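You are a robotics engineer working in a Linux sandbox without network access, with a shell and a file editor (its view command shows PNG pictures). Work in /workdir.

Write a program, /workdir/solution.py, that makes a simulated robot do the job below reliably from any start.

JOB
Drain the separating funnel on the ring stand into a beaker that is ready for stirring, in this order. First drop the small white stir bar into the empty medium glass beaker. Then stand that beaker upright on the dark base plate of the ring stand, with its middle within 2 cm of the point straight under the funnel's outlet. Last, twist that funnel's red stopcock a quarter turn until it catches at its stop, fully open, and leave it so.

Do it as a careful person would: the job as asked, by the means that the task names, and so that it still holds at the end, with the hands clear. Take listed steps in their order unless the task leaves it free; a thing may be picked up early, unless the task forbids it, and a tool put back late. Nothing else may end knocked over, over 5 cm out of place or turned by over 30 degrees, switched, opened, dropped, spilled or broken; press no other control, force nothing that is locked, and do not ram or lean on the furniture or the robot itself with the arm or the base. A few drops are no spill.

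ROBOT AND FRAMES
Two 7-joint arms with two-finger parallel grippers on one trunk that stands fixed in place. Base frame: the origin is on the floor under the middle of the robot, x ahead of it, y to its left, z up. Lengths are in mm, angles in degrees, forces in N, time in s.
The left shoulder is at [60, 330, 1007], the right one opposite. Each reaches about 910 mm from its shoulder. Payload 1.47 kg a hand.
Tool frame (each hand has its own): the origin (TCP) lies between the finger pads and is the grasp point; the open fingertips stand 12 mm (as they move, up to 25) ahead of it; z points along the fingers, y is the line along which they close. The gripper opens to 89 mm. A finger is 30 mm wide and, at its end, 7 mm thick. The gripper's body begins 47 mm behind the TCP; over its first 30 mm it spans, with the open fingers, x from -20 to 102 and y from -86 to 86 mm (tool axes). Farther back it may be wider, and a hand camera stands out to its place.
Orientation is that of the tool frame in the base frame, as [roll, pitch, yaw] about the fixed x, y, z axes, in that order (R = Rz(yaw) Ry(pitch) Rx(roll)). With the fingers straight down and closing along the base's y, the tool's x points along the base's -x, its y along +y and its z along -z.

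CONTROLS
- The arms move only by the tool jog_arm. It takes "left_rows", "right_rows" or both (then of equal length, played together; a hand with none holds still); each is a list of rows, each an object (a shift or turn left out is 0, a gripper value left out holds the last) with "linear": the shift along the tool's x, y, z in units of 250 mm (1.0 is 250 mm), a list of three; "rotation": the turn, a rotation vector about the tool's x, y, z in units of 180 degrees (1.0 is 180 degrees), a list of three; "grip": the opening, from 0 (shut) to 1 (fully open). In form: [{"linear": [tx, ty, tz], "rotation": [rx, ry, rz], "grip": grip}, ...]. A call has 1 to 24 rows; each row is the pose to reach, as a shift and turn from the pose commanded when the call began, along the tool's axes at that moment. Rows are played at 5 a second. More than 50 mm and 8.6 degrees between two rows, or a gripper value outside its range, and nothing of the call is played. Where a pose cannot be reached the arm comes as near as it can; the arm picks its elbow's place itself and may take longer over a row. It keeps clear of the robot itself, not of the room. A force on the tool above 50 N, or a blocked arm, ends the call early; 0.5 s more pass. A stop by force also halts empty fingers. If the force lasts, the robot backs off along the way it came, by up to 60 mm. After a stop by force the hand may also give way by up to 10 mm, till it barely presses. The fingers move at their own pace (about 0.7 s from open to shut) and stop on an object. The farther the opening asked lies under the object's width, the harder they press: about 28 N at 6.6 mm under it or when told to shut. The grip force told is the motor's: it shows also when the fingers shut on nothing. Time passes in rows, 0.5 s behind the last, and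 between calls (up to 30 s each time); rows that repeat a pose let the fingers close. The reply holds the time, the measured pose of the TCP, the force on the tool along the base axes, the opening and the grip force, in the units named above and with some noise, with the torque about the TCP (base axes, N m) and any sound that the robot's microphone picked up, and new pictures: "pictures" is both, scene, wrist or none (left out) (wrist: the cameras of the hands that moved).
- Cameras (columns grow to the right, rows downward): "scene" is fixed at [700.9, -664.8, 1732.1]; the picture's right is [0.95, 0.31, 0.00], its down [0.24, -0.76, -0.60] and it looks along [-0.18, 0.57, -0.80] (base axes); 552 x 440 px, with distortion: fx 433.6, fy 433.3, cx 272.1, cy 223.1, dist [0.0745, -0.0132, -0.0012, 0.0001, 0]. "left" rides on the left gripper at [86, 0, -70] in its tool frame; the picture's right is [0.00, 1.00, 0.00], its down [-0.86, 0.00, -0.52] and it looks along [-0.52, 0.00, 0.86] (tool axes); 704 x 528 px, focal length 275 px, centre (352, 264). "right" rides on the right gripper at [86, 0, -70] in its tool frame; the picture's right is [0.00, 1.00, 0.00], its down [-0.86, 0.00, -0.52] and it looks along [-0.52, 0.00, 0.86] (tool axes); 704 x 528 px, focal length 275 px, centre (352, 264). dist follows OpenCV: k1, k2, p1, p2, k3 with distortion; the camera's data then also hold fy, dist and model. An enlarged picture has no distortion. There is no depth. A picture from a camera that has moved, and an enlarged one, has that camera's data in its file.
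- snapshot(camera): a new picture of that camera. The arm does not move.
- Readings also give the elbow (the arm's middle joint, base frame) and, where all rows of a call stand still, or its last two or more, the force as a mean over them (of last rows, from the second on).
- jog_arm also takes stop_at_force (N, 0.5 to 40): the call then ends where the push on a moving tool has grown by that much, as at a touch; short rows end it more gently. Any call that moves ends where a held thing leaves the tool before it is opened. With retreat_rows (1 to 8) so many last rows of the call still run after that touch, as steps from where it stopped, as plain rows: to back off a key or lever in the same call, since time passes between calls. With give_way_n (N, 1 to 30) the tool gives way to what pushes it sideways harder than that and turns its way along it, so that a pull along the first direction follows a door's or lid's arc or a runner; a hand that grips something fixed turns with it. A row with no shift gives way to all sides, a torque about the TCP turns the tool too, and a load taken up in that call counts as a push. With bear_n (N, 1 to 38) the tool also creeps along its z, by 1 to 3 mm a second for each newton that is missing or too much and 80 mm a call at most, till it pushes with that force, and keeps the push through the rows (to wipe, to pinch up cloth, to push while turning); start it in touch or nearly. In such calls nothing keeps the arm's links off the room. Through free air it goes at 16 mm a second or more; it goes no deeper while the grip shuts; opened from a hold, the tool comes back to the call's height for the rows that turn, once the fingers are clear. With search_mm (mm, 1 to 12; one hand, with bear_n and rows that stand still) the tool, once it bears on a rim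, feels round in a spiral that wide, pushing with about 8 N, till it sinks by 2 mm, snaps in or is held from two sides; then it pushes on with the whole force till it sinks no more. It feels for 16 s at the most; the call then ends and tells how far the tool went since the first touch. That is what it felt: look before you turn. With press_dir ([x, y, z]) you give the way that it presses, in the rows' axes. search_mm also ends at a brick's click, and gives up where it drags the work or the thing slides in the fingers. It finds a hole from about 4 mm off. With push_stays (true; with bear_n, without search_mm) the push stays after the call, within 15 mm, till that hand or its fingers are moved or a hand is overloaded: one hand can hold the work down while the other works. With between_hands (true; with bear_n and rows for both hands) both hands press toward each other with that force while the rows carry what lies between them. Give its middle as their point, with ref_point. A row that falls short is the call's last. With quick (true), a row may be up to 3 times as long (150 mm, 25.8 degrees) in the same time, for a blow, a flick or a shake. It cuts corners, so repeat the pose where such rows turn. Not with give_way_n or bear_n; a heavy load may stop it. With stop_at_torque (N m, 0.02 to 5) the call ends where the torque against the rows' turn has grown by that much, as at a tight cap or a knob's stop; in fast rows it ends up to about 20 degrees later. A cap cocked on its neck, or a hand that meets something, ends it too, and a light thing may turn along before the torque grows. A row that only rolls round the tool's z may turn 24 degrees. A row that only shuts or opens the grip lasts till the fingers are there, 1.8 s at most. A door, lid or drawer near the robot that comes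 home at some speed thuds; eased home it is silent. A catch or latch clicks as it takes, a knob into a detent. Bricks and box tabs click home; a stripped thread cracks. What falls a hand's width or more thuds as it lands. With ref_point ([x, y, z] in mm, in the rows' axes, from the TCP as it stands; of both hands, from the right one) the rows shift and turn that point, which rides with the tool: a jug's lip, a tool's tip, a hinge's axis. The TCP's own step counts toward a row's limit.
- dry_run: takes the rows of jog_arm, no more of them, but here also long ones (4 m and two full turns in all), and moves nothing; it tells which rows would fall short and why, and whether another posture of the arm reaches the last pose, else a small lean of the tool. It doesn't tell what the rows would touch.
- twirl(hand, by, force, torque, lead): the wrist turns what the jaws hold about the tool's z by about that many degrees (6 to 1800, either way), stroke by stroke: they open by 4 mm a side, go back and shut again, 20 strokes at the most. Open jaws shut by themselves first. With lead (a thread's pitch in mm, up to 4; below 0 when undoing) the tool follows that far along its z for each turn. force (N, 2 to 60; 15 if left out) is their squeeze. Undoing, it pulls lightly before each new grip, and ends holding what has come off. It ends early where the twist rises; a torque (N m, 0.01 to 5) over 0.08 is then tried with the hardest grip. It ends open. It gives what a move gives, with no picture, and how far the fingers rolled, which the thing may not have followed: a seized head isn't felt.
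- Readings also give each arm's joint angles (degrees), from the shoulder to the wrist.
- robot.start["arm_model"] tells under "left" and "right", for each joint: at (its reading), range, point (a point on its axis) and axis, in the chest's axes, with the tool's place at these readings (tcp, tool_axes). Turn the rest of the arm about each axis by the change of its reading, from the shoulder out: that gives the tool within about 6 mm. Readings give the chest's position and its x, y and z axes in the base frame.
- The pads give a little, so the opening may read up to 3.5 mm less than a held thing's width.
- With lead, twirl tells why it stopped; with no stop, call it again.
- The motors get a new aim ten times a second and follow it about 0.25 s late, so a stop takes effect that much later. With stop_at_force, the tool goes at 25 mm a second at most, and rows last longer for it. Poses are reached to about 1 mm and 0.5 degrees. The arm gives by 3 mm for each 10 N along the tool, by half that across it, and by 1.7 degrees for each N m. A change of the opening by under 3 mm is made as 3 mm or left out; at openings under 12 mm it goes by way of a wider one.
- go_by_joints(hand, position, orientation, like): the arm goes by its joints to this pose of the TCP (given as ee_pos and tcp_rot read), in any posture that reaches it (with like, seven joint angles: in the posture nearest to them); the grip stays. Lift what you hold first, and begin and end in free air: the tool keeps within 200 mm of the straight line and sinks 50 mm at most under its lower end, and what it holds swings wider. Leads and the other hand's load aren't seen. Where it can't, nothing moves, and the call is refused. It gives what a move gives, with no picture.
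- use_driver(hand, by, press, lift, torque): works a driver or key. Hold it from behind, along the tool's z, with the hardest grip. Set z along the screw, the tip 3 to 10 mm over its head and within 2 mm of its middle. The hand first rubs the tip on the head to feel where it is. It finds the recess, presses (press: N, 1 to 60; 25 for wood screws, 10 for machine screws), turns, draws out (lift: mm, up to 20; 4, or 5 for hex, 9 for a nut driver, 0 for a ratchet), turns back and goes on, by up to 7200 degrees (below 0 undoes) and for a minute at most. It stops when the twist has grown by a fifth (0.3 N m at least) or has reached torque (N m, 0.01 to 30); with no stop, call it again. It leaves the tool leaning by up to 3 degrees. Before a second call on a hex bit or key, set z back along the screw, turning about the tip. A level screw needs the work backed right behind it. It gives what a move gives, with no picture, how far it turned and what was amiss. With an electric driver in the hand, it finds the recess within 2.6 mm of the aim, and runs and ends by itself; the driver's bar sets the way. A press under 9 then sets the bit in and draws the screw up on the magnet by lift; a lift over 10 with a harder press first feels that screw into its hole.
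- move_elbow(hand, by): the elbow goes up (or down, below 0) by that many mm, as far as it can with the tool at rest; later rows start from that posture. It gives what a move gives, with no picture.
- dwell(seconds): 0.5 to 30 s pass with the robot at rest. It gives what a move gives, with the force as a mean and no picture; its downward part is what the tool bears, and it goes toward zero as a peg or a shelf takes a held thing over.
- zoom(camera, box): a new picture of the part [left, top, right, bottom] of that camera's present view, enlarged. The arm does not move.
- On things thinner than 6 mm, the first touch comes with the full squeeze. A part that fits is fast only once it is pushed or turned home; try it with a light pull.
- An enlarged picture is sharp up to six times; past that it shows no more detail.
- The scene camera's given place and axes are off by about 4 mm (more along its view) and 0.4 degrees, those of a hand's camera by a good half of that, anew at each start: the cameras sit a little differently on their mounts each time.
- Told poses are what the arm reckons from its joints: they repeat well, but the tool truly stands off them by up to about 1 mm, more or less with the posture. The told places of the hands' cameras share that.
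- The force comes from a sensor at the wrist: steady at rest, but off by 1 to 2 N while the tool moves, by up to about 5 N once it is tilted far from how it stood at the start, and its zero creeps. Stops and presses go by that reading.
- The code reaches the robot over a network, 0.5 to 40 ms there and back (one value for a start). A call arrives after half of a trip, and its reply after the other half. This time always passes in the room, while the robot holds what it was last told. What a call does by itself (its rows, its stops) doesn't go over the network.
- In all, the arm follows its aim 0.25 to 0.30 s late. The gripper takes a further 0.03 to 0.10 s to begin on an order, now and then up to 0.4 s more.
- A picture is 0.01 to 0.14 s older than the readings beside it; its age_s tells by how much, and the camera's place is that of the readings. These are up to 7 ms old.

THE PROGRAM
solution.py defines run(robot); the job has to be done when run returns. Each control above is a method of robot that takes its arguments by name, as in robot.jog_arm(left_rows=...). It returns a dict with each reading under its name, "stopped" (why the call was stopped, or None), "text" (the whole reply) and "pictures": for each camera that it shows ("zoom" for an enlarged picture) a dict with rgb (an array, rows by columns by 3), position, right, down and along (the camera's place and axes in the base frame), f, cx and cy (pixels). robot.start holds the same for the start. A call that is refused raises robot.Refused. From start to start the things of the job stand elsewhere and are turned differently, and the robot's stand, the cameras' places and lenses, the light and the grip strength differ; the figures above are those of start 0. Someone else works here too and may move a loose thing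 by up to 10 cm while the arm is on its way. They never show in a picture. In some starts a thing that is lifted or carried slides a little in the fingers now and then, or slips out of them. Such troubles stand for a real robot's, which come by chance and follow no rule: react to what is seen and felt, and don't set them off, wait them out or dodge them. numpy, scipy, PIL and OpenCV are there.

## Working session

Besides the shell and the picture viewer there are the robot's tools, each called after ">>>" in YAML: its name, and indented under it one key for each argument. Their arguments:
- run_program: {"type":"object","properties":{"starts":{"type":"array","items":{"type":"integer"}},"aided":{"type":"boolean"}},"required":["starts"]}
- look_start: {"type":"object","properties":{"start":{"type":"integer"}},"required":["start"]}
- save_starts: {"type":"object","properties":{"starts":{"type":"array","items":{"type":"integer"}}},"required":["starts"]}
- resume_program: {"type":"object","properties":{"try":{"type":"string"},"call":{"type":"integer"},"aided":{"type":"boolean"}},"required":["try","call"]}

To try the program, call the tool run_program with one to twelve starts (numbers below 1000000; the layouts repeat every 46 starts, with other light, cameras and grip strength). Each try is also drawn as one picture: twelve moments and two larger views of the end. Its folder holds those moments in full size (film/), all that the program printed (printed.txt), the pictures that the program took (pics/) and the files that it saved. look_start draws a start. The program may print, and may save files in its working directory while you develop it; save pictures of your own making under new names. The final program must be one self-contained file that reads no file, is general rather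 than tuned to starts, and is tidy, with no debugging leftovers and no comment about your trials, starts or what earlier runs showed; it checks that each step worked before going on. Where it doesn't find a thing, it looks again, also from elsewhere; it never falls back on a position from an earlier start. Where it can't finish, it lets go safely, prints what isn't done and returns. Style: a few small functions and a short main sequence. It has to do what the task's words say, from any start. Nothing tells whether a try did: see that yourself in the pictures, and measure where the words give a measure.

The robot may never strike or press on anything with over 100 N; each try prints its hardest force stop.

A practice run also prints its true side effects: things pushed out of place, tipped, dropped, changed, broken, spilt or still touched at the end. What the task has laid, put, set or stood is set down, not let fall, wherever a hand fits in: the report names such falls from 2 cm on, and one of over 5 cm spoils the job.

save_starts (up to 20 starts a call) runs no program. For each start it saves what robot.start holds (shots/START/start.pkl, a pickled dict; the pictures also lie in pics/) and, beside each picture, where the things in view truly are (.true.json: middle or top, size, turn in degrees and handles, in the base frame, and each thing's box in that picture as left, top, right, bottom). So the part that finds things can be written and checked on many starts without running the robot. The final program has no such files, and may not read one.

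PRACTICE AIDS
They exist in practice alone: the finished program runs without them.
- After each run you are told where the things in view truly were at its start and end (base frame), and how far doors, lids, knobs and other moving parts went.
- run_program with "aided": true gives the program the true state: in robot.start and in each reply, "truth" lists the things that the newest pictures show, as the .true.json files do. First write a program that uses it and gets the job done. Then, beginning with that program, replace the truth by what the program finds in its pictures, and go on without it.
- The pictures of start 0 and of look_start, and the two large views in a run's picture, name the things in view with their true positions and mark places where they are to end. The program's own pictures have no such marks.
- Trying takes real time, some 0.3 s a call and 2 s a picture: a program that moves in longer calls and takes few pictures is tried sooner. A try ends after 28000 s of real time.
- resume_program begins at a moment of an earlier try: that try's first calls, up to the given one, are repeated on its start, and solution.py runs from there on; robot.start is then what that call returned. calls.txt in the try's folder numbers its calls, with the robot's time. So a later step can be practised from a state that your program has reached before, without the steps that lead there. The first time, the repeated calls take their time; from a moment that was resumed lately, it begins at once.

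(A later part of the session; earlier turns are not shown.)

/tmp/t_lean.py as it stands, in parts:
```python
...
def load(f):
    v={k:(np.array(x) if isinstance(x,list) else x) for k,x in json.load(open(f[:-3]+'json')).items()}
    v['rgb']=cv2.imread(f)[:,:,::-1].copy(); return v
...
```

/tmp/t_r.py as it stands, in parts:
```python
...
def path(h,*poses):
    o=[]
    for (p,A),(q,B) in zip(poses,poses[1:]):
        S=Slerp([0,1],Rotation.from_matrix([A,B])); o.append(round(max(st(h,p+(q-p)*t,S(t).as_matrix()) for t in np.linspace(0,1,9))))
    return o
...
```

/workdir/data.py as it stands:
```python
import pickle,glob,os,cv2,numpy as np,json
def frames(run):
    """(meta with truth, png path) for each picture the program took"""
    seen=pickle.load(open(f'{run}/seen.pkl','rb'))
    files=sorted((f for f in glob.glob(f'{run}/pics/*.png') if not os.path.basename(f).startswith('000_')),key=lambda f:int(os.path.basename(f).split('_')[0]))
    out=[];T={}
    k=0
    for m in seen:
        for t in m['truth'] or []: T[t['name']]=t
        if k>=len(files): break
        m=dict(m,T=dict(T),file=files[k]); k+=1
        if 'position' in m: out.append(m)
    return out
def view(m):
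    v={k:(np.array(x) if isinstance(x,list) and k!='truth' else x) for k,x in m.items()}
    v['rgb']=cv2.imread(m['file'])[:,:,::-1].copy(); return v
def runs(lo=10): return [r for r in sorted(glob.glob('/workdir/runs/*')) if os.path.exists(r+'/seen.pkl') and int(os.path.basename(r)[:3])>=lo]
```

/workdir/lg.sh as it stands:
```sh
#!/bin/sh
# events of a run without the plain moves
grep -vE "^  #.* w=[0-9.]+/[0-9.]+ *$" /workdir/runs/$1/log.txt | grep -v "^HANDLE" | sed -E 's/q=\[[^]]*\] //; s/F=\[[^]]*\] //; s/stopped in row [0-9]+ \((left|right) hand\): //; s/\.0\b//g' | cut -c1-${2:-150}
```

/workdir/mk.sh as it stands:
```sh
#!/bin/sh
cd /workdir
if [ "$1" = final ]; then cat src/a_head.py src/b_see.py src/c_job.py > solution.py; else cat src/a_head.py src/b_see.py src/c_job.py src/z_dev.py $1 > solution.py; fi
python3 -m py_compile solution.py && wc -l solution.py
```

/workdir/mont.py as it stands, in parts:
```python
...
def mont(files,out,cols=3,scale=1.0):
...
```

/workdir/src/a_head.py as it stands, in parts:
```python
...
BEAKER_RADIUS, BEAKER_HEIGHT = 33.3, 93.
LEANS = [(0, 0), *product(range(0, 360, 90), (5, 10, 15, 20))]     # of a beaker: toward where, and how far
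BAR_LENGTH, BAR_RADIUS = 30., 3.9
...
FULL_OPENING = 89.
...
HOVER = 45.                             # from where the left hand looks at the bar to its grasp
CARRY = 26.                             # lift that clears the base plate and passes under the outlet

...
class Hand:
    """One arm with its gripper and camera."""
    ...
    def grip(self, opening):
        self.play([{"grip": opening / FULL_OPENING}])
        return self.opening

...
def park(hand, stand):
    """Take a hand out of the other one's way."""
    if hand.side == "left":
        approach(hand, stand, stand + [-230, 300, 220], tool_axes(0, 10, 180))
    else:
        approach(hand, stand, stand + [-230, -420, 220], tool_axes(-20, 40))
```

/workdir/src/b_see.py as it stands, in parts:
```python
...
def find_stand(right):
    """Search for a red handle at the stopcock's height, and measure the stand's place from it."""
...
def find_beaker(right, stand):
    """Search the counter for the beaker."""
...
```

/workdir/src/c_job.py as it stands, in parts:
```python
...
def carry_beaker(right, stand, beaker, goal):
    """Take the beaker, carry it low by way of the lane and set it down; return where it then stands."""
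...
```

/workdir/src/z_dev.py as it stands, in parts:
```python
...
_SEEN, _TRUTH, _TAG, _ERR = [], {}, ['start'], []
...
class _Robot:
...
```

```bash
cd /workdir && for r in 2 4 5 7; do echo == $r; ./lg.sh 024_start$r 170 | sed -n '/SLIP AT/,$p' | grep -v "^TRI\|TWIST\|torque" | head -14; done; echo; grep -h "r p=.*TOUCH" runs/01[0-5]*/log.txt | grep -v "w=88" | sed -E 's/.*p=\[[^,]*, [^,]*, ([0-9.]*)\].*/\1/' | python3 -c "
import sys,collections
z=[float(x) for x in sys.stdin]; print(len(z),sorted(collections.Counter(round(v) for v in z).items()))"
```

```text
== 2
   SLIP AT (-70, -78)
BEAKER right [613.8, -214.8, 900] err [1.8, -0.8] [0.63, 0.77] true [612, -214, 947] 0
BEAKER right [613.8, -213.8, 900] err [1.8, 0.2] [0.52, 0.64] true [612, -214, 947] 0
BEAKER right None err None [0.25, 0.31, 0.24, 0.21, 0.19, 0.19, 0.17, 0.4, 0.38, 0.22, 0.16, 0.16, 0.18, 0.14] true [584, -57, 954] 16
BEAKER right [579.8, -59.8, 900] err [-4.2, -2.8] [0.32, 0.36, 0.51] true [584, -57, 954] 16
BEAKER right [579.3, -56.3, 900] err [-4.7, 0.7] [0.33, 0.41, 0.3, 0.26, 0.22, 0.18, 0.22, 0.43, 0.46] true [584, -57, 954] 16
BEAKER right [586.3, -55.3, 900] err [2.3, 1.7] [0.37, 0.34, 0.33, 0.26, 0.2, 0.25, 0.2, 0.35, 0.37] true [584, -57, 954] 16
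  #130 t=154.5 r p=[658.3, -0.6, 999] w=68.9/25.9 TOUCH 
  #134 t=164.5 r p=[572.9, -58.4, 971.3] w=68.9/25.4 TOUCH 
BEAKER right [578.7, -57.1, 900] err [-5.3, -0.1] [0.34, 0.4, 0.28, 0.22, 0.25, 0.18, 0.23, 0.47, 0.54] true [584, -57, 953] 16
BEAKER right [579.7, -56.1, 900] err [-4.3, 0.9] [0.35, 0.39, 0.3, 0.31, 0.25, 0.31, 0.22, 0.46, 0.53] true [584, -57, 953] 16
BEAKER right [580.7, -57.1, 900] err [-3.3, -0.1] [0.36, 0.34, 0.35, 0.18, 0.26, 0.25, 0.2, 0.37, 0.43] true [584, -57, 953] 16
  #172 t=204.1 r p=[682.1, 19.6, 979.5] w=65.5/27.7 TOUCH 
BEAKER right [696.5, 21.1, 912] err [0.5, 0.1] [0.65, 0.72] true [696, 21, 959] 0
== 4
   SLIP AT (-60, -88)
BEAKER right [644.1, -53.4, 900] err [0.1, 0.6] [0.64, 0.76] true [644, -54, 947] 0
BEAKER right [643.1, -53.4, 900] err [-0.9, 0.6] [0.65, 0.73] true [644, -54, 947] 0
BEAKER right [672.9, -33.7, 900] err [-2.1, -4.7] [0.25, 0.31, 0.23, 0.62] true [675, -29, 953] 15
BEAKER right [672.9, -33.7, 900] err [-2.1, -4.7] [0.24, 0.29, 0.2, 0.19, 0.18, 0.27, 0.18, 0.58, 0.71] true [675, -29, 953] 15
BEAKER right [672.9, -33.7, 900] err [-2.1, -4.7] [0.25, 0.26, 0.32, 0.24, 0.21, 0.19, 0.22, 0.56, 0.62] true [675, -29, 953] 15
  #136 t=183 r p=[733.4, 69.5, 979.3] w=68.7/23.9 TOUCH 
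BEAKER right [747.8, 73.4, 912] err [-0.2, -0.6] [0.65, 0.76] true [748, 74, 959] 0
BEAKER right [747.3, 74.9, 912] err [-0.7, 0.9] [0.72, 0.8] true [748, 74, 959] 0
== 5
   SLIP AT (-126, -140)
BEAKER right [640.5, -52.3, 900] err [-0.5, 0.7] [0.54, 0.66] true [641, -53, 947] 0
BEAKER right [640.5, -52.3, 900] err [-0.5, 0.7] [0.55, 0.66] true [641, -53, 947] 0
BEAKER right [620.5, -68.6, 900] err [2.5, 2.4] [0.34, 0.62] true [618, -71, 950] 6
BEAKER right [620.5, -69.6, 900] err [2.5, 1.4] [0.27, 0.6] true [618, -71, 950] 6
BEAKER right [620.5, -69.1, 900] err [2.5, 1.9] [0.35, 0.53] true [618, -71, 950] 6
  #128 t=171.1 r p=[732.3, 70, 982.3] w=66.3/24.7 TOUCH 
BEAKER right [735.1, 71.7, 912] err [-0.9, 1.7] [0.56, 0.68] true [736, 70, 959] 0
BEAKER right [736.6, 70.7, 912] err [0.6, 0.7] [0.64, 0.74] true [736, 70, 959] 0
== 7
   SLIP AT (-66, -72)
BEAKER right [641.2, -104, 900] err [5.2, 1] [0.56, 0.67] true [636, -105, 947] 0
BEAKER right [641.2, -104, 900] err [5.2, 1] [0.57, 0.61] true [636, -105, 947] 0
BEAKER right None err None [0.25, 0.28, 0.23, 0.18, 0.28, 0.19, 0.21, 0.24, 0.21, 0.28, 0.22, 0.2, 0.21, 0.14] true [642, -62, 955] 20
BEAKER right None err None [0.32, 0.31, 0.37, 0.16, 0.29, 0.21, 0.2, 0.33, 0.38, 0.32, 0.21, 0.24, 0.25, 0.14] true [642, -62, 955] 20
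BEAKER right None err None [0.32, 0.26, 0.33, 0.29, 0.28, 0.38, 0.3, 0.35, 0.31, 0.25, 0.37, 0.31, 0.32, 0.29] true [642, -62, 955] 20
BEAKER right None err None [0.35, 0.33, 0.37, 0.32, 0.28, 0.31, 0.25, 0.36, 0.39, 0.41, 0.3, 0.32, 0.23, 0.31] true [642, -62, 955] 20
BEAKER right None err None [0.27, 0.21, 0.21, 0.22, 0.21, 0.14, 0.19, 0.3, 0.28, 0.31, 0.3, 0.22, 0.21, 0.24] true [642, -62, 955] 20
BEAKER right None err None [0.35, 0.34, 0.34, 0.21, 0.25, 0.29, 0.21, 0.34, 0.3, 0.29, 0.35, 0.27, 0.23, 0.27] true [642, -62, 955] 20
BEAKER right None err None [0.39, 0.36, 0.36, 0.25, 0.2, 0.29, 0.22, 0.41, 0.36, 0.26, 0.36, 0.27, 0.24, 0.32] true [642, -62, 955] 20

73 [(970, 4), (971, 13), (972, 12), (973, 2), (976, 1), (978, 1), (981, 1), (982, 1), (983, 18), (984, 12), (985, 2), (989, 1), (990, 2), (991, 2), (992, 1)]
```

```bash
cd /workdir && sed -i 's/LEANS = \[(0, 0), \*product(range(0, 360, 90), (5, 10, 15, 20))\]/LEANS = [(0, 0), *product(range(0, 360, 45), (5, 10, 15, 20))]/' src/a_head.py && cat > src/x_slip.py <<'E'
_letgo = let_go_of_beaker
def _drop(r):
    r.grip(FULL_OPENING); _letgo(r)
def run(robot):
    global CARRY, let_go_of_beaker
    b = [t for t in robot.start['truth'] if 'stir' in t['name']][0]['centre']
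    CARRY = {584: 18, 718: 21, 809: 18, 622: 21}[int(b[0])]
    robot = _Robot(robot)
    right = Hand(robot, 'right'); stand = find_stand(right); park(right, stand); beaker = find_beaker(right, stand)
    for spot in [(-55, -73), (-58, -77), (-62, -81), (-66, -85), (-70, -90), (-74, -95)][::1 if b[0] < 800 and b[0] != 622 else -1]:
        try:
            beaker = carry_beaker(right, stand, beaker, stand + [-98, -130, 0])
            let_go_of_beaker = _drop
            beaker = carry_beaker(right, stand, beaker, stand + [*spot, 0])
        except GiveUp as e:
            print(CARRY, spot, e, _TRUTH['medium glass beaker']['tilt']); return
        let_go_of_beaker = _letgo
        print(CARRY, spot, _TRUTH['medium glass beaker']['tilt'], end='; ')
E
./mk.sh src/x_slip.py
```

```text
909 solution.py
```

>>> run_program:
  starts: [2,3,4,5]
  aided: true

```text
start 2: the program ran to its end; ended at 389 s after 326 calls; force stops 0; side effects: none; picture: runs/025_start2/film.png
truly, at the start (base frame, mm): magnetic stir bar middle [584.0, 207.0, 904.0], turned 94.0 degrees; medium glass beaker middle [612.0, -214.0, 947.0], turned 145.0 degrees; ring stand base top [690.0, 20.0, 912.0], turned -90.0 degrees; ring stand stopcock middle [684.0, 20.0, 1084.0], turned to 0.0 degrees (shut 0.0, open 90.0); separating funnel middle [690.0, 20.0, 1161.0], turned 0.0 degrees
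truly, at the end (base frame, mm): magnetic stir bar middle [584.0, 207.0, 904.0], turned 94.0 degrees; medium glass beaker middle [610.0, -82.0, 953.0], turned 173.0 degrees; ring stand base top [690.0, 20.0, 912.0], turned -90.0 degrees; ring stand stopcock middle [684.0, 20.0, 1086.0], turned to 0.0 degrees (shut 0.0, open 90.0); separating funnel middle [690.0, 20.0, 1163.0], turned 0.0 degrees; ring stand middle [720.0, 20.0, 1150.0], turned -90.0 degrees; dispenser head middle [739.0, -280.0, 1022.0], turned -90.0 degrees; dispenser piston middle [780.0, -280.0, 1166.0], slid to -0.0 (shut 0.0, open 30.0); dye bottle middle [780.0, -280.0, 992.0], turned -90.0 degrees
truly, parts that move: ring stand stopcock turns from 0 (shut) to 90 (open) degrees: 0 at the start, 0 to 0 on the way, 0 at the end; dispenser piston slides from 0 (shut) to 30 (open) mm: -0 at the start, -0 to -0 on the way, -0 at the end
18 (-55, -73) 20; 18 (-58, -77) 0; 18 (-62, -81) 17; 18 (-66, -85) 16; 18 (-70, -90) 15; 18 (-74, -95) 14;

start 3: the program ran to its end; ended at 403 s after 328 calls; force stops 0; side effects: none; picture: runs/025_start3/film.png
truly, at the start (base frame, mm): magnetic stir bar middle [718.0, 118.0, 904.0], turned -152.0 degrees; medium glass beaker middle [678.0, -382.0, 947.0], turned -137.0 degrees; ring stand base top [740.0, 20.0, 912.0], turned -90.0 degrees; ring stand stopcock middle [734.0, 20.0, 1084.0], turned to 0.0 degrees (shut 0.0, open 90.0); separating funnel middle [740.0, 20.0, 1161.0], turned 0.0 degrees
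truly, at the end (base frame, mm): magnetic stir bar middle [718.0, 118.0, 904.0], turned -152.0 degrees; medium glass beaker middle [661.0, -81.0, 953.0], turned -99.0 degrees; ring stand base top [740.0, 20.0, 912.0], turned -90.0 degrees; ring stand stopcock middle [734.0, 20.0, 1086.0], turned to 0.0 degrees (shut 0.0, open 90.0); separating funnel middle [740.0, 20.0, 1163.0], turned 0.0 degrees; ring stand middle [770.0, 20.0, 1150.0], turned -90.0 degrees; dispenser head middle [790.0, -280.0, 1022.0], turned -90.0 degrees; dispenser piston middle [830.0, -280.0, 1166.0], slid to -0.0 (shut 0.0, open 30.0); dye bottle middle [830.0, -280.0, 992.0], turned -90.0 degrees
truly, parts that move: ring stand stopcock turns from 0 (shut) to 90 (open) degrees: 0 at the start, 0 to 0 on the way, 0 at the end; dispenser piston slides from 0 (shut) to 30 (open) mm: -0 at the start, -0 to -0 on the way, -0 at the end
21 (-55, -73) 21; 21 (-58, -77) 18; 21 (-62, -81) 18; 21 (-66, -85) 16; 21 (-70, -90) 15; 21 (-74, -95) 14;

start 4: the program ran to its end; ended at 416 s after 347 calls; force stops 0; side effects: none; picture: runs/025_start4/film.png
truly, at the start (base frame, mm): magnetic stir bar middle [809.0, 175.0, 904.0], turned 129.0 degrees; medium glass beaker middle [708.0, -120.0, 947.0], turned 117.0 degrees; ring stand base top [740.0, 70.0, 912.0], turned -90.0 degrees; ring stand stopcock middle [734.0, 70.0, 1084.0], turned to 0.0 degrees (shut 0.0, open 90.0); separating funnel middle [740.0, 70.0, 1161.0], turned 0.0 degrees
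truly, at the end (base frame, mm): magnetic stir bar middle [809.0, 175.0, 904.0], turned 129.0 degrees; medium glass beaker middle [683.0, -21.0, 955.0], turned 103.0 degrees; ring stand base top [740.0, 70.0, 912.0], turned -90.0 degrees; ring stand stopcock middle [734.0, 70.0, 1086.0], turned to 0.0 degrees (shut 0.0, open 90.0); separating funnel middle [740.0, 70.0, 1163.0], turned 0.0 degrees; ring stand middle [770.0, 70.0, 1150.0], turned -90.0 degrees; dispenser head middle [790.0, -230.0, 1022.0], turned -90.0 degrees; dispenser piston middle [830.0, -230.0, 1166.0], slid to -0.0 (shut 0.0, open 30.0); dye bottle middle [830.0, -230.0, 992.0], turned -90.0 degrees
truly, parts that move: ring stand stopcock turns from 0 (shut) to 90 (open) degrees: 0 at the start, 0 to 0 on the way, 0 at the end; dispenser piston slides from 0 (shut) to 30 (open) mm: -0 at the start, -0 to -0 on the way, -0 at the end
18 (-74, -95) 14; 18 (-70, -90) 15; 18 (-66, -85) 16; 18 (-62, -81) 17; 18 (-58, -77) 18; 18 (-55, -73) 21;

start 5: the program ran to its end; ended at 612 s after 514 calls; force stops 0; side effects: clean beaker tipped; picture: runs/025_start5/film.png
truly, at the start (base frame, mm): magnetic stir bar middle [622.0, 184.0, 904.0], turned -42.0 degrees; medium glass beaker middle [695.0, -131.0, 947.0], turned -167.0 degrees; ring stand base top [740.0, 70.0, 912.0], turned -90.0 degrees; ring stand stopcock middle [734.0, 70.0, 1084.0], turned to 0.0 degrees (shut 0.0, open 90.0); separating funnel middle [740.0, 70.0, 1161.0], turned 0.0 degrees
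truly, at the end (base frame, mm): magnetic stir bar middle [622.0, 184.0, 904.0], turned -42.0 degrees; medium glass beaker middle [675.0, -85.0, 935.0], turned -172.0 degrees; ring stand base top [740.0, 70.0, 912.0], turned -90.0 degrees; ring stand stopcock middle [734.0, 70.0, 1086.0], turned to 0.0 degrees (shut 0.0, open 90.0); cork ring top [700.0, -530.0, 918.0], turned -90.0 degrees; dispenser head middle [790.0, -230.0, 1022.0], turned -90.0 degrees; dispenser piston middle [830.0, -230.0, 1166.0], slid to -0.0 (shut 0.0, open 30.0); dye bottle middle [830.0, -230.0, 992.0], turned -90.0 degrees; amber reagent bottle middle [914.0, -386.0, 1000.0], turned 110.0 degrees; separating funnel middle [740.0, 70.0, 1163.0], turned 0.0 degrees; nozzle cap middle [869.0, -667.0, 1035.0], turned -40.0 degrees; dispensing bottle middle [869.0, -667.0, 960.0], turned -40.0 degrees
truly, parts that move: ring stand stopcock turns from 0 (shut) to 90 (open) degrees: 0 at the start, 0 to 0 on the way, 0 at the end; dispenser piston slides from 0 (shut) to 30 (open) mm: -0 at the start, -0 to -0 on the way, -0 at the end
21 (-74, -95) 15; 21 (-70, -90) 15; 21 (-66, -85) 20; 21 (-62, -81) 17; 21 (-58, -77) 21; 21 (-55, -73) the beaker was not found 89
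```

```bash
cd /workdir && python3 - <<'E'
import pickle
for r in ('025_start2','019_start113'):
    last=None
    for m in pickle.load(open(f'runs/{r}/seen.pkl','rb')):
        T={t['name']:t for t in m['truth'] or []}
        if 'separating funnel' in T:
            f=T['separating funnel']; k=(f['centre'],f.get('size'))
            if k!=last: print(r,m['tag'],[round(v) for v in m['position']],k)
            last=k
E
```

```text
025_start2 start [292, -131, 1269] ([690.0, 20.0, 1161.0], [91.0, 86.0, 255.0])
025_start2 spot_beaker [436, -75, 1079] ([690.0, 20.0, 1162.0], [91.0, 86.0, 255.0])
025_start2 spot_beaker [427, -80, 1079] ([690.0, 20.0, 1163.0], [91.0, 86.0, 255.0])
019_start113 start [292, -131, 1268] ([740.0, 20.0, 1161.0], [91.0, 86.0, 255.0])
019_start113 spot_beaker [538, -5, 1073] ([740.0, 20.0, 1162.0], [91.0, 86.0, 255.0])
019_start113 spot_handle [537, 17, 1171] ([740.0, 20.0, 1163.0], [91.0, 86.0, 255.0])
```

```bash
cd /workdir && sed -i 's/^CARRY = 26\./CARRY = 20./' src/a_head.py && grep -n "^CARRY" src/a_head.py && ./mk.sh && cat > ev.py <<'E'
"""One line per run: unusual events in a dev log."""
import sys,glob,re,ast
for r in sorted(glob.glob('/workdir/runs/'+sys.argv[1])):
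    ev=[];lo={'BEAKER':9,'BAR':9};err={'BEAKER':0,'BAR':0};j4=99;spot=[]
    for l in open(r+'/log.txt'):
        m=re.match(r'  #(\d+) t=\S+ (.) p=(\[.*?\]) q=(\[.*?\]) F=\[.*?\] w=(\S+)/(\S+) (.*)',l)
        if m:
            q=ast.literal_eval(m[4]);p=ast.literal_eval(m[3]);j4=min(j4,q[3]);t=m[7].strip()
            if t and 'TOUCH' not in t and 'torque' not in t: ev.append(f"#{m[1]}{m[2]} {re.sub(r'stopped in row .*?: ','',t)[:70]}")
            elif 'TOUCH' in t and m[2]=='r' and round(p[2]) not in (970,971,972,973,982,983,984,985): ev.append(f'#{m[1]}r touch z={p[2]}')
            elif 'TOUCH' in t and m[2]=='l' and p[2]>945: ev.append(f'#{m[1]}l touch z={p[2]}')
        elif l.startswith(('BEAKER','BAR ')):
            k=l.split()[0]; s=ast.literal_eval(re.search(r'(\[[^\[]*\]) true',l)[1])
            if 'None' in l.split('true')[0]: ev.append(k+'-none')
            else:
                lo[k]=min(lo[k],s[-1]); e=re.search(r'err \(?\[(.*?), (.*?)\]',l); err[k]=max(err[k],round((float(e[1])**2+float(e[2])**2)**.5,1))
        elif 'False' in l and l.startswith(('TAKE','DROP','TWIST','SPOT')): ev.append(' '.join(l.split()[:3]))
        elif l.startswith('SPOT'): spot.append(l.split()[2])
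        elif l.startswith('PLAN') and 'False' in l and 'askew' not in ev[-1:]: ev.append('askew')
        elif l.startswith('HANDLE None'): ev.append('HANDLE-none')
    print(r[14:],f"bk {lo['BEAKER']}/{err['BEAKER']} bar {lo['BAR']}/{err['BAR']} in {','.join(spot)} j4 {j4} |",'; '.join(ev).replace('askew; TAKE_BAR False','askew'))
E
```

```text
26:CARRY = 20.                             # lift that clears the base plate and passes under the outlet
891 solution.py
```

>>> run_program:
  starts: [124,125,126,127,128,129,130,131,132,133,134,135]
  aided: true

```text
start 124: the program ran to its end; ended at 183 s after 136 calls; force stops 0; side effects: none; picture: runs/026_start124/film.png
truly, at the start (base frame, mm): magnetic stir bar middle [696.0, 103.0, 904.0], turned 108.0 degrees; medium glass beaker middle [637.0, -335.0, 947.0], turned -104.0 degrees; ring stand base top [740.0, -30.0, 912.0], turned -90.0 degrees; ring stand stopcock middle [734.0, -30.0, 1084.0], turned to 0.0 degrees (shut 0.0, open 90.0); separating funnel middle [740.0, -30.0, 1161.0], turned 0.0 degrees
truly, at the end (base frame, mm): magnetic stir bar middle [731.0, -41.0, 920.0], turned -24.0 degrees; medium glass beaker middle [740.0, -31.0, 959.0], turned -80.0 degrees; ring stand base top [740.0, -30.0, 912.0], turned -90.0 degrees; ring stand stopcock middle [734.0, -30.0, 1085.0], turned to 90.0 degrees (shut 0.0, open 90.0); separating funnel middle [740.0, -30.0, 1163.0], turned 0.0 degrees; ring stand middle [770.0, -30.0, 1150.0], turned -90.0 degrees; glass cloth middle [752.0, 298.0, 901.0], its own corners [[621.0, 415.0, 903.0], [633.0, 176.0, 901.0], [875.0, 186.0, 902.0], [863.0, 425.0, 901.0]], 100% lying open; dispenser head middle [789.0, -330.0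, 1022.0], turned -90.0 degrees; dispenser piston middle [830.0, -330.0, 1166.0], slid to -0.0 (shut 0.0, open 30.0); dye bottle middle [830.0, -330.0, 992.0], turned -90.0 degrees
truly, parts that move: ring stand stopcock turns from 0 (shut) to 90 (open) degrees: 0 at the start, 0 to 90 on the way, 90 at the end; dispenser piston slides from 0 (shut) to 30 (open) mm: -0 at the start, -0 to -0 on the way, -0 at the end

start 125: the program ran to its end; ended at 212 s after 160 calls; force stops 0; side effects: none; picture: runs/026_start125/film.png
truly, at the start (base frame, mm): magnetic stir bar middle [624.0, 183.0, 904.0], turned 61.0 degrees; medium glass beaker middle [675.0, -231.0, 947.0], turned 87.0 degrees; ring stand base top [740.0, 20.0, 912.0], turned -90.0 degrees; ring stand stopcock middle [734.0, 20.0, 1084.0], turned to 0.0 degrees (shut 0.0, open 90.0); separating funnel middle [740.0, 20.0, 1161.0], turned 0.0 degrees
truly, at the end (base frame, mm): magnetic stir bar middle [747.0, 15.0, 920.0], turned -26.0 degrees; medium glass beaker middle [741.0, 21.0, 959.0], turned 102.0 degrees; ring stand base top [740.0, 20.0, 912.0], turned -90.0 degrees; ring stand stopcock middle [734.0, 20.0, 1085.0], turned to 90.0 degrees (shut 0.0, open 90.0); separating funnel middle [740.0, 20.0, 1163.0], turned 0.0 degrees; ring stand middle [770.0, 20.0, 1150.0], turned -90.0 degrees; glass cloth middle [752.0, 348.0, 901.0], its own corners [[621.0, 465.0, 903.0], [633.0, 226.0, 901.0], [875.0, 236.0, 902.0], [863.0, 475.0, 901.0]], 100% lying open; dispenser head middle [790.0, -280.0, 1022.0], turned -90.0 degrees; dispenser piston middle [830.0, -280.0, 1166.0], slid to -0.0 (shut 0.0, open 30.0); dye bottle middle [830.0, -280.0, 992.0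], turned -90.0 degrees
truly, parts that move: ring stand stopcock turns from 0 (shut) to 90 (open) degrees: 0 at the start, 0 to 90 on the way, 90 at the end; dispenser piston slides from 0 (shut) to 30 (open) mm: -0 at the start, -0 to -0 on the way, -0 at the end

start 126: the program ran to its end; ended at 204 s after 150 calls; force stops 0; side effects: none; picture: runs/026_start126/film.png
truly, at the start (base frame, mm): magnetic stir bar middle [556.0, 199.0, 904.0], turned -66.0 degrees; medium glass beaker middle [599.0, -203.0, 947.0], turned 13.0 degrees; ring stand base top [690.0, 20.0, 912.0], turned -90.0 degrees; ring stand stopcock middle [684.0, 20.0, 1084.0], turned to 0.0 degrees (shut 0.0, open 90.0); separating funnel middle [690.0, 20.0, 1161.0], turned 0.0 degrees; dispenser piston middle [780.0, -280.0, 1166.0], slid to -0.0 (shut 0.0, open 30.0)
truly, at the end (base frame, mm): magnetic stir bar middle [699.0, 13.0, 931.0], turned -99.0 degrees; medium glass beaker middle [689.0, 18.0, 959.0], turned 28.0 degrees; ring stand base top [690.0, 20.0, 912.0], turned -90.0 degrees; ring stand stopcock middle [684.0, 20.0, 1085.0], turned to 90.0 degrees (shut 0.0, open 90.0); separating funnel middle [690.0, 20.0, 1163.0], turned 0.0 degrees; ring stand middle [720.0, 20.0, 1150.0], turned -90.0 degrees; glass cloth middle [702.0, 348.0, 901.0], its own corners [[571.0, 465.0, 903.0], [583.0, 226.0, 901.0], [825.0, 236.0, 902.0], [813.0, 475.0, 901.0]], 100% lying open; dispenser head middle [740.0, -280.0, 1022.0], turned -90.0 degrees; dispenser piston middle [780.0, -280.0, 1166.0], slid to -0.0 (shut 0.0, open 30.0); dye bottle middle [780.0, -280.0, 992.0], turned -90.0 degrees
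truly, parts that move: ring stand stopcock turns from 0 (shut) to 90 (open) degrees: 0 at the start, 0 to 90 on the way, 90 at the end; dispenser piston slides from 0 (shut) to 30 (open) mm: -0 at the start, -0 to -0 on the way, -0 at the end

start 127: the program ran to its end; ended at 191 s after 137 calls; force stops 0; side effects: none; picture: runs/026_start127/film.png
truly, at the start (base frame, mm): magnetic stir bar middle [735.0, 156.0, 904.0], turned 137.0 degrees; medium glass beaker middle [625.0, -349.0, 947.0], turned -1.0 degrees; ring stand base top [690.0, 20.0, 912.0], turned -90.0 degrees; ring stand stopcock middle [684.0, 20.0, 1084.0], turned to 0.0 degrees (shut 0.0, open 90.0); separating funnel middle [690.0, 20.0, 1161.0], turned 0.0 degrees
truly, at the end (base frame, mm): magnetic stir bar middle [685.0, 27.0, 920.0], turned -28.0 degrees; medium glass beaker middle [693.0, 21.0, 959.0], turned 31.0 degrees; ring stand base top [690.0, 20.0, 912.0], turned -90.0 degrees; ring stand stopcock middle [684.0, 20.0, 1085.0], turned to 90.0 degrees (shut 0.0, open 90.0); separating funnel middle [690.0, 20.0, 1163.0], turned 0.0 degrees; ring stand middle [720.0, 20.0, 1150.0], turned -90.0 degrees; glass cloth middle [702.0, 348.0, 901.0], its own corners [[571.0, 465.0, 903.0], [583.0, 226.0, 901.0], [825.0, 236.0, 902.0], [813.0, 475.0, 901.0]], 100% lying open; dispenser head middle [739.0, -280.0, 1022.0], turned -90.0 degrees; dispenser piston middle [780.0, -280.0, 1166.0], slid to -0.0 (shut 0.0, open 30.0); dye bottle middle [780.0, -280.0, 992.0], turned -90.0 degrees
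truly, parts that move: ring stand stopcock turns from 0 (shut) to 90 (open) degrees: 0 at the start, 0 to 90 on the way, 90 at the end; dispenser piston slides from 0 (shut) to 30 (open) mm: -0 at the start, -0 to -0 on the way, -0 at the end

start 128: the program ran to its end; ended at 181 s after 136 calls; force stops 0; side effects: none; picture: runs/026_start128/film.png
truly, at the start (base frame, mm): magnetic stir bar middle [656.0, -7.0, 904.0], turned 38.0 degrees; medium glass beaker middle [739.0, -144.0, 947.0], turned 24.0 degrees; ring stand base top [790.0, 20.0, 912.0], turned -90.0 degrees; ring stand stopcock middle [784.0, 20.0, 1084.0], turned to 0.0 degrees (shut 0.0, open 90.0); separating funnel middle [790.0, 20.0, 1161.0], turned 0.0 degrees
truly, at the end (base frame, mm): magnetic stir bar middle [792.0, 7.0, 920.0], turned 64.0 degrees; medium glass beaker middle [791.0, 19.0, 959.0], turned 34.0 degrees; ring stand base top [790.0, 20.0, 912.0], turned -90.0 degrees; ring stand stopcock middle [784.0, 20.0, 1085.0], turned to 90.0 degrees (shut 0.0, open 90.0); separating funnel middle [790.0, 20.0, 1163.0], turned 0.0 degrees; ring stand middle [820.0, 20.0, 1150.0], turned -90.0 degrees; glass cloth middle [802.0, 348.0, 901.0], its own corners [[671.0, 465.0, 903.0], [683.0, 226.0, 901.0], [925.0, 236.0, 902.0], [913.0, 475.0, 901.0]], 100% lying open; dispenser head middle [839.0, -280.0, 1022.0], turned -90.0 degrees; dispenser piston middle [880.0, -280.0, 1166.0], slid to -0.0 (shut 0.0, open 30.0); dye bottle middle [880.0, -280.0, 992.0], turned -90.0 degrees
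truly, parts that move: ring stand stopcock turns from 0 (shut) to 90 (open) degrees: 0 at the start, 0 to 90 on the way, 90 at the end; dispenser piston slides from 0 (shut) to 30 (open) mm: -0 at the start, -0 to -0 on the way, -0 at the end

start 129: the program ran to its end; ended at 232 s after 171 calls; force stops 0; side effects: none; picture: runs/026_start129/film.png
truly, at the start (base frame, mm): magnetic stir bar middle [671.0, -34.0, 904.0], turned 57.0 degrees; medium glass beaker middle [722.0, -212.0, 947.0], turned -93.0 degrees; ring stand base top [790.0, -30.0, 912.0], turned -90.0 degrees; ring stand stopcock middle [784.0, -30.0, 1084.0], turned to 0.0 degrees (shut 0.0, open 90.0); separating funnel middle [790.0, -30.0, 1161.0], turned 0.0 degrees
truly, at the end (base frame, mm): magnetic stir bar middle [780.0, -35.0, 920.0], turned -19.0 degrees; medium glass beaker middle [790.0, -30.0, 959.0], turned -76.0 degrees; ring stand base top [790.0, -30.0, 912.0], turned -90.0 degrees; ring stand stopcock middle [784.0, -30.0, 1085.0], turned to 90.0 degrees (shut 0.0, open 90.0); separating funnel middle [790.0, -30.0, 1163.0], turned 0.0 degrees; ring stand middle [820.0, -30.0, 1150.0], turned -90.0 degrees; glass cloth middle [802.0, 298.0, 901.0], its own corners [[671.0, 415.0, 903.0], [683.0, 176.0, 901.0], [925.0, 186.0, 902.0], [913.0, 425.0, 901.0]], 100% lying open; dispenser head middle [839.0, -330.0, 1022.0], turned -90.0 degrees; dispenser piston middle [880.0, -330.0, 1166.0], slid to -0.0 (shut 0.0, open 30.0); dye bottle middle [880.0, -330.0, 992.0], turned -90.0 degrees
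truly, parts that move: ring stand stopcock turns from 0 (shut) to 90 (open) degrees: 0 at the start, 0 to 90 on the way, 90 at the end; dispenser piston slides from 0 (shut) to 30 (open) mm: -0 at the start, -0 to -0 on the way, -0 at the end

start 130: the program ran to its end; ended at 181 s after 138 calls; force stops 0; side effects: none; picture: runs/026_start130/film.png
truly, at the start (base frame, mm): magnetic stir bar middle [629.0, 58.0, 904.0], turned -170.0 degrees; medium glass beaker middle [654.0, -278.0, 947.0], turned -113.0 degrees; ring stand base top [740.0, 20.0, 912.0], turned -90.0 degrees; ring stand stopcock middle [734.0, 20.0, 1084.0], turned to 0.0 degrees (shut 0.0, open 90.0)
truly, at the end (base frame, mm): magnetic stir bar middle [743.0, 21.0, 920.0], turned 150.0 degrees; medium glass beaker middle [740.0, 19.0, 959.0], turned -90.0 degrees; ring stand base top [740.0, 20.0, 912.0], turned -90.0 degrees; ring stand stopcock middle [734.0, 20.0, 1085.0], turned to 90.0 degrees (shut 0.0, open 90.0); separating funnel middle [740.0, 20.0, 1163.0], turned 0.0 degrees; ring stand middle [770.0, 20.0, 1150.0], turned -90.0 degrees; glass cloth middle [752.0, 348.0, 901.0], its own corners [[621.0, 465.0, 903.0], [633.0, 226.0, 901.0], [875.0, 236.0, 902.0], [863.0, 475.0, 901.0]], 100% lying open; dispenser head middle [789.0, -280.0, 1022.0], turned -90.0 degrees; dispenser piston middle [830.0, -280.0, 1166.0], slid to -0.0 (shut 0.0, open 30.0); dye bottle middle [830.0, -280.0, 992.0], turned -90.0 degrees
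truly, parts that move: ring stand stopcock turns from 0 (shut) to 90 (open) degrees: 0 at the start, 0 to 90 on the way, 90 at the end; dispenser piston slides from 0 (shut) to 30 (open) mm: -0 at the start, -0 to -0 on the way, -0 at the end

start 131: the program ran to its end; ended at 224 s after 171 calls; force stops 0; side effects: none; picture: runs/026_start131/film.png
truly, at the start (base frame, mm): magnetic stir bar middle [670.0, 87.0, 904.0], turned -16.0 degrees; medium glass beaker middle [752.0, -85.0, 947.0], turned 101.0 degrees; ring stand base top [790.0, 70.0, 912.0], turned -90.0 degrees; ring stand stopcock middle [784.0, 70.0, 1084.0], turned to 0.0 degrees (shut 0.0, open 90.0); separating funnel middle [790.0, 70.0, 1161.0], turned 0.0 degrees
truly, at the end (base frame, mm): magnetic stir bar middle [797.0, 63.0, 920.0], turned -25.0 degrees; medium glass beaker middle [789.0, 70.0, 959.0], turned 110.0 degrees; ring stand base top [790.0, 70.0, 912.0], turned -90.0 degrees; ring stand stopcock middle [784.0, 70.0, 1085.0], turned to 90.0 degrees (shut 0.0, open 90.0); separating funnel middle [790.0, 70.0, 1163.0], turned 0.0 degrees; ring stand middle [820.0, 70.0, 1150.0], turned -90.0 degrees; glass cloth middle [802.0, 398.0, 901.0], its own corners [[671.0, 515.0, 903.0], [683.0, 276.0, 901.0], [925.0, 286.0, 902.0], [913.0, 525.0, 901.0]], 100% lying open; dispenser head middle [840.0, -230.0, 1022.0], turned -90.0 degrees; dispenser piston middle [880.0, -230.0, 1166.0], slid to -0.0 (shut 0.0, open 30.0); dye bottle middle [880.0, -230.0, 992.0], turned -90.0 degrees
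truly, parts that move: ring stand stopcock turns from 0 (shut) to 90 (open) degrees: 0 at the start, 0 to 90 on the way, 90 at the end; dispenser piston slides from 0 (shut) to 30 (open) mm: -0 at the start, -0 to -0 on the way, -0 at the end

start 132: the program ran to its end; ended at 231 s after 171 calls; force stops 0; side effects: none; picture: runs/026_start132/film.png
truly, at the start (base frame, mm): magnetic stir bar middle [602.0, 98.0, 904.0], turned -63.0 degrees; medium glass beaker middle [668.0, -240.0, 947.0], turned 125.0 degrees; ring stand base top [740.0, -30.0, 912.0], turned -90.0 degrees; ring stand stopcock middle [734.0, -30.0, 1084.0], turned to 0.0 degrees (shut 0.0, open 90.0); separating funnel middle [740.0, -30.0, 1161.0], turned 0.0 degrees
truly, at the end (base frame, mm): magnetic stir bar middle [746.0, -30.0, 920.0], turned 156.0 degrees; medium glass beaker middle [739.0, -29.0, 959.0], turned 138.0 degrees; ring stand base top [740.0, -30.0, 912.0], turned -90.0 degrees; ring stand stopcock middle [734.0, -30.0, 1085.0], turned to 90.0 degrees (shut 0.0, open 90.0); separating funnel middle [740.0, -30.0, 1163.0], turned 0.0 degrees; ring stand middle [770.0, -30.0, 1150.0], turned -90.0 degrees; glass cloth middle [752.0, 298.0, 901.0], its own corners [[621.0, 415.0, 903.0], [633.0, 176.0, 901.0], [875.0, 186.0, 902.0], [863.0, 425.0, 901.0]], 100% lying open; dispenser head middle [790.0, -330.0, 1022.0], turned -90.0 degrees; dispenser piston middle [830.0, -330.0, 1166.0], slid to -0.0 (shut 0.0, open 30.0); dye bottle middle [830.0, -330.0, 992.0], turned -90.0 degrees
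truly, parts that move: ring stand stopcock turns from 0 (shut) to 90 (open) degrees: 0 at the start, 0 to 90 on the way, 90 at the end; dispenser piston slides from 0 (shut) to 30 (open) mm: -0 at the start, -0 to -0 on the way, -0 at the end

start 133: the program ran to its end; ended at 235 s after 172 calls; force stops 0; side effects: none; picture: runs/026_start133/film.png
truly, at the start (base frame, mm): magnetic stir bar middle [844.0, 199.0, 904.0], turned 144.0 degrees; medium glass beaker middle [629.0, -249.0, 947.0], turned 159.0 degrees; ring stand base top [740.0, 20.0, 912.0], turned -90.0 degrees; ring stand stopcock middle [734.0, 20.0, 1084.0], turned to 0.0 degrees (shut 0.0, open 90.0)
truly, at the end (base frame, mm): magnetic stir bar middle [732.0, 27.0, 931.0], turned -7.0 degrees; medium glass beaker middle [740.0, 20.0, 959.0], turned 178.0 degrees; ring stand base top [740.0, 20.0, 912.0], turned -90.0 degrees; ring stand stopcock middle [734.0, 20.0, 1085.0], turned to 90.0 degrees (shut 0.0, open 90.0); separating funnel middle [740.0, 20.0, 1163.0], turned 0.0 degrees; ring stand middle [770.0, 20.0, 1150.0], turned -90.0 degrees; glass cloth middle [752.0, 348.0, 901.0], its own corners [[621.0, 465.0, 903.0], [633.0, 226.0, 901.0], [875.0, 236.0, 902.0], [863.0, 475.0, 901.0]], 100% lying open; dispenser head middle [789.0, -280.0, 1022.0], turned -90.0 degrees; dispenser piston middle [830.0, -280.0, 1166.0], slid to -0.0 (shut 0.0, open 30.0); dye bottle middle [830.0, -280.0, 992.0], turned -90.0 degrees
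truly, parts that move: ring stand stopcock turns from 0 (shut) to 90 (open) degrees: 0 at the start, 0 to 90 on the way, 90 at the end; dispenser piston slides from 0 (shut) to 30 (open) mm: -0 at the start, -0 to -0 on the way, -0 at the end

start 134: the program ran to its end; ended at 187 s after 136 calls; force stops 0; side effects: none; picture: runs/026_start134/film.png
truly, at the start (base frame, mm): magnetic stir bar middle [757.0, 170.0, 904.0], turned -33.0 degrees; medium glass beaker middle [654.0, -312.0, 947.0], turned -96.0 degrees; ring stand base top [690.0, 70.0, 912.0], turned -90.0 degrees; ring stand stopcock middle [684.0, 70.0, 1084.0], turned to 0.0 degrees (shut 0.0, open 90.0); separating funnel middle [690.0, 70.0, 1161.0], turned 0.0 degrees
truly, at the end (base frame, mm): magnetic stir bar middle [701.0, 64.0, 920.0], turned 165.0 degrees; medium glass beaker middle [694.0, 70.0, 959.0], turned -66.0 degrees; ring stand base top [690.0, 70.0, 912.0], turned -90.0 degrees; ring stand stopcock middle [684.0, 70.0, 1085.0], turned to 90.0 degrees (shut 0.0, open 90.0); separating funnel middle [690.0, 70.0, 1163.0], turned 0.0 degrees; ring stand middle [720.0, 70.0, 1150.0], turned -90.0 degrees; glass cloth middle [702.0, 398.0, 901.0], its own corners [[571.0, 515.0, 903.0], [583.0, 276.0, 901.0], [825.0, 286.0, 902.0], [813.0, 525.0, 901.0]], 100% lying open; dispenser head middle [740.0, -230.0, 1022.0], turned -90.0 degrees; dispenser piston middle [780.0, -230.0, 1166.0], slid to -0.0 (shut 0.0, open 30.0); dye bottle middle [780.0, -230.0, 992.0], turned -90.0 degrees
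truly, parts that move: ring stand stopcock turns from 0 (shut) to 90 (open) degrees: 0 at the start, 0 to 90 on the way, 90 at the end; dispenser piston slides from 0 (shut) to 30 (open) mm: -0 at the start, -0 to -0 on the way, -0 at the end

start 135: the program ran to its end; ended at 235 s after 172 calls; force stops 0; side effects: none; picture: runs/026_start135/film.png
truly, at the start (base frame, mm): medium glass beaker middle [739.0, -108.0, 947.0], turned 89.0 degrees; ring stand base top [740.0, 70.0, 912.0], turned -90.0 degrees; ring stand stopcock middle [734.0, 70.0, 1084.0], turned to 0.0 degrees (shut 0.0, open 90.0); separating funnel middle [740.0, 70.0, 1161.0], turned 0.0 degrees
truly, at the end (base frame, mm): magnetic stir bar middle [736.0, 69.0, 920.0], turned -32.0 degrees; medium glass beaker middle [734.0, 68.0, 959.0], turned 99.0 degrees; ring stand base top [740.0, 70.0, 912.0], turned -90.0 degrees; ring stand stopcock middle [733.0, 70.0, 1085.0], turned to 90.0 degrees (shut 0.0, open 90.0); separating funnel middle [740.0, 70.0, 1163.0], turned 0.0 degrees; ring stand middle [770.0, 70.0, 1150.0], turned -90.0 degrees; glass cloth middle [752.0, 398.0, 901.0], its own corners [[621.0, 515.0, 903.0], [633.0, 276.0, 901.0], [875.0, 286.0, 902.0], [863.0, 525.0, 901.0]], 100% lying open; dispenser head middle [790.0, -230.0, 1022.0], turned -90.0 degrees; dispenser piston middle [830.0, -230.0, 1166.0], slid to -0.0 (shut 0.0, open 30.0); dye bottle middle [830.0, -230.0, 992.0], turned -90.0 degrees
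truly, parts that move: ring stand stopcock turns from 0 (shut) to 90 (open) degrees: 0 at the start, 0 to 90 on the way, 90 at the end; dispenser piston slides from 0 (shut) to 30 (open) mm: -0 at the start, -0 to -0 on the way, -0 at the end
```

```bash
cd /workdir && python3 ev.py '026*'
```

```text
026_start124 bk 0.62/2.6 bar 0.75/2.6 in 0.72 j4 46 | 
026_start125 bk 0.55/2.6 bar 0.84/2.4 in 0.67 j4 48 | HANDLE-none
026_start126 bk 0.55/2.1 bar 0.83/1.5 in 0.52 j4 46 | HANDLE-none; askew
026_start127 bk 0.61/3.5 bar 0.81/6.0 in 0.83 j4 53 | HANDLE-none
026_start128 bk 0.66/3.9 bar 0.81/3.0 in 0.6 j4 46 | 
026_start129 bk 0.59/3.5 bar 0.8/6.0 in 0.81 j4 34 | askew
026_start130 bk 0.52/2.2 bar 0.78/15.9 in 0.72 j4 47 | 
026_start131 bk 0.62/2.9 bar 0.83/3.6 in 0.73 j4 49 | askew
026_start132 bk 0.63/2.5 bar 0.86/2.2 in 0.81 j4 47 | askew
026_start133 bk 0.61/3.1 bar 0.84/3.8 in 0.68 j4 48 | HANDLE-none; askew
026_start134 bk 0.54/3.6 bar 0.71/2.2 in 0.84 j4 46 | 
026_start135 bk 0.6/8.2 bar 0.77/2.5 in 0.76 j4 49 | HANDLE-none; askew
```

```bash
cd /workdir && for r in 124 130 134 135 127; do echo == $r; ./lg.sh 026_start$r 170 | grep "^BAR\|^PLAN"; done; ./lg.sh 026_start135 170 | grep "^BEAKER\|^TRI"; grep -h "^BAR" runs/01[2-9]*/log.txt runs/026*/log.txt | python3 -c "
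import sys,re,ast
S=[ast.literal_eval(re.search(r'(\[[^\[]*\]) true',l)[1])+['None' in l.split('true')[0]] for l in sys.stdin]
print('true',sorted(s[-2] for s in S if not s[-1])[:15],len(S))
print('rejected',sorted((x for s in S for x in s[:-1 if s[-1] else -2]),reverse=True)[:15])"
```

```text
== 124
BAR ([693.9, 101.4, 900], 108) err ([-2.1, -1.6], 0) [0.85] true [696, 103, 904]
PLAN [-46, 132, 0] 108 yaw -72 tilt 0 open 26 True
BAR ([693.9, 103.9, 900], 108) err ([-2.1, 0.9], 0) [0.75] true [696, 103, 904]
PLAN [-46, 135, 0] 108 yaw -72 tilt 0 open 26 True
== 130
BAR ([630.6, 60.9, 900], 9) err ([1.6, 2.9], -1) [0.56, 0.87] true [629, 58, 904]
PLAN [-109, 42, 0] 9 yaw 9 tilt 0 open 26 True
BAR ([644.6, 60.9, 900], 6) err ([15.6, 2.9], -4) [0.35, 0.78] true [629, 58, 904]
PLAN [-95, 42, 0] 6 yaw 6 tilt 0 open 26 True
== 134
BAR ([755.7, 170.1, 900], 147) err ([-1.3, 0.1], 0) [0.85] true [757, 170, 904]
PLAN [66, 100, 0] 147 yaw -33 tilt 8 open 20 True
BAR ([758.2, 168.1, 900], 147) err ([1.2, -1.9], 0) [0.71] true [757, 170, 904]
PLAN [68, 98, 0] 147 yaw -33 tilt 8 open 20 True
== 135
BAR ([797.6, 229, 900], 81) err ([-1.4, 1], -1) [0.86] true [799, 228, 904]
PLAN [60, 156, 0] 81 yaw -9 tilt 15 open 48 False
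BAR ([800.1, 228.5, 900], 81) err ([1.1, 0.5], -1) [0.77] true [799, 228, 904]
PLAN [62, 155, 0] 81 yaw -9 tilt 15 open 48 False
BAR ([628.1, 214.5, 900], 81) err ([0.1, 0.5], 1) [0.82] true [628, 214, 904]
PLAN [-110, 141, 0] 81 yaw -99 tilt 0 open 26 True
BAR ([627.6, 211.5, 900], 81) err ([-0.4, -2.5], 1) [0.8] true [628, 214, 904]
PLAN [-110, 138, 0] 81 yaw -99 tilt 0 open 26 True
== 127
BAR ([729.2, 157.6, 900], 138) err ([-5.8, 1.6], 1) [0.86] true [735, 156, 904]
PLAN [39, 136, 0] 138 yaw -42 tilt 8 open 26 True
BAR ([732.2, 157.6, 900], 135) err ([-2.8, 1.6], -2) [0.81] true [735, 156, 904]
PLAN [42, 136, 0] 135 yaw -45 tilt 8 open 26 True
TRI [718.1, 73.5, 1085] err [-1.9, 3.5, 1] mount [-0.5, -0.3, 0.1] [0.02 0.09 0.03]
BEAKER right [736.6, -106.5, 900] err [-2.4, 1.5] [0.33, 0.61] true [739, -108, 947] 0
BEAKER right [744.1, -105, 900] err [5.1, 3] [0.52, 0.67] true [739, -108, 947] 0
BEAKER right [742.6, -105, 900] err [3.6, 3] [0.47, 0.6] true [739, -108, 947] 0
BEAKER right [642.8, -49.5, 900] err [6.8, 4.5] [0.56, 0.65] true [636, -54, 947] 0
BEAKER right [636.6, -53.5, 900] err [0.6, 0.5] [0.55, 0.74] true [636, -54, 947] 0
BEAKER left [637.6, -54.5, 900] err [1.6, -0.5] [0.56, 0.64] true [636, -54, 947] 0
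BEAKER right [641.6, -49.5, 900] err [5.6, 4.5] [0.57, 0.67] true [636, -54, 947] 0
BEAKER right [640.1, -49.5, 900] err [4.1, 4.5] [0.56, 0.65] true [636, -54, 947] 0
BEAKER right [736.8, 73.5, 912] err [2.8, 5.5] [0.59, 0.67] true [734, 68, 959] 0
TRI [719.9, 74.4, 1083.5] err [-0.1, 4.4, -0.5] mount [0.2, -1.1, -0.3] [0.06 0.09 0.02]
BEAKER right [735.3, 72, 912] err [1.3, 4] [0.68, 0.76] true [734, 68, 959] 0
true [0.41, 0.7, 0.71, 0.72, 0.75, 0.77, 0.77, 0.78, 0.79, 0.8, 0.8, 0.8, 0.8, 0.8, 0.8] 200
rejected [0.62, 0.6, 0.6, 0.59, 0.58, 0.57, 0.56, 0.56, 0.56, 0.55, 0.55, 0.55, 0.54, 0.54, 0.54]
```

```bash
cd /workdir && cat > /tmp/vb.py <<'E'
import sys; sys.path.insert(0,'/workdir')
from data import *; from mont import mont
ims=[]
for r,k in (('026_start130',slice(3,6)),('026_start134',slice(2,4)),('026_start124',slice(3,4))):
    F=[m['file'] for m in frames('/workdir/runs/'+r) if m['tag']=='spot_bar']; ims+=F[k]
mont(ims,'/tmp/m.png',3,.7)
E
python3 /tmp/vb.py
```

```text
(no output)
```

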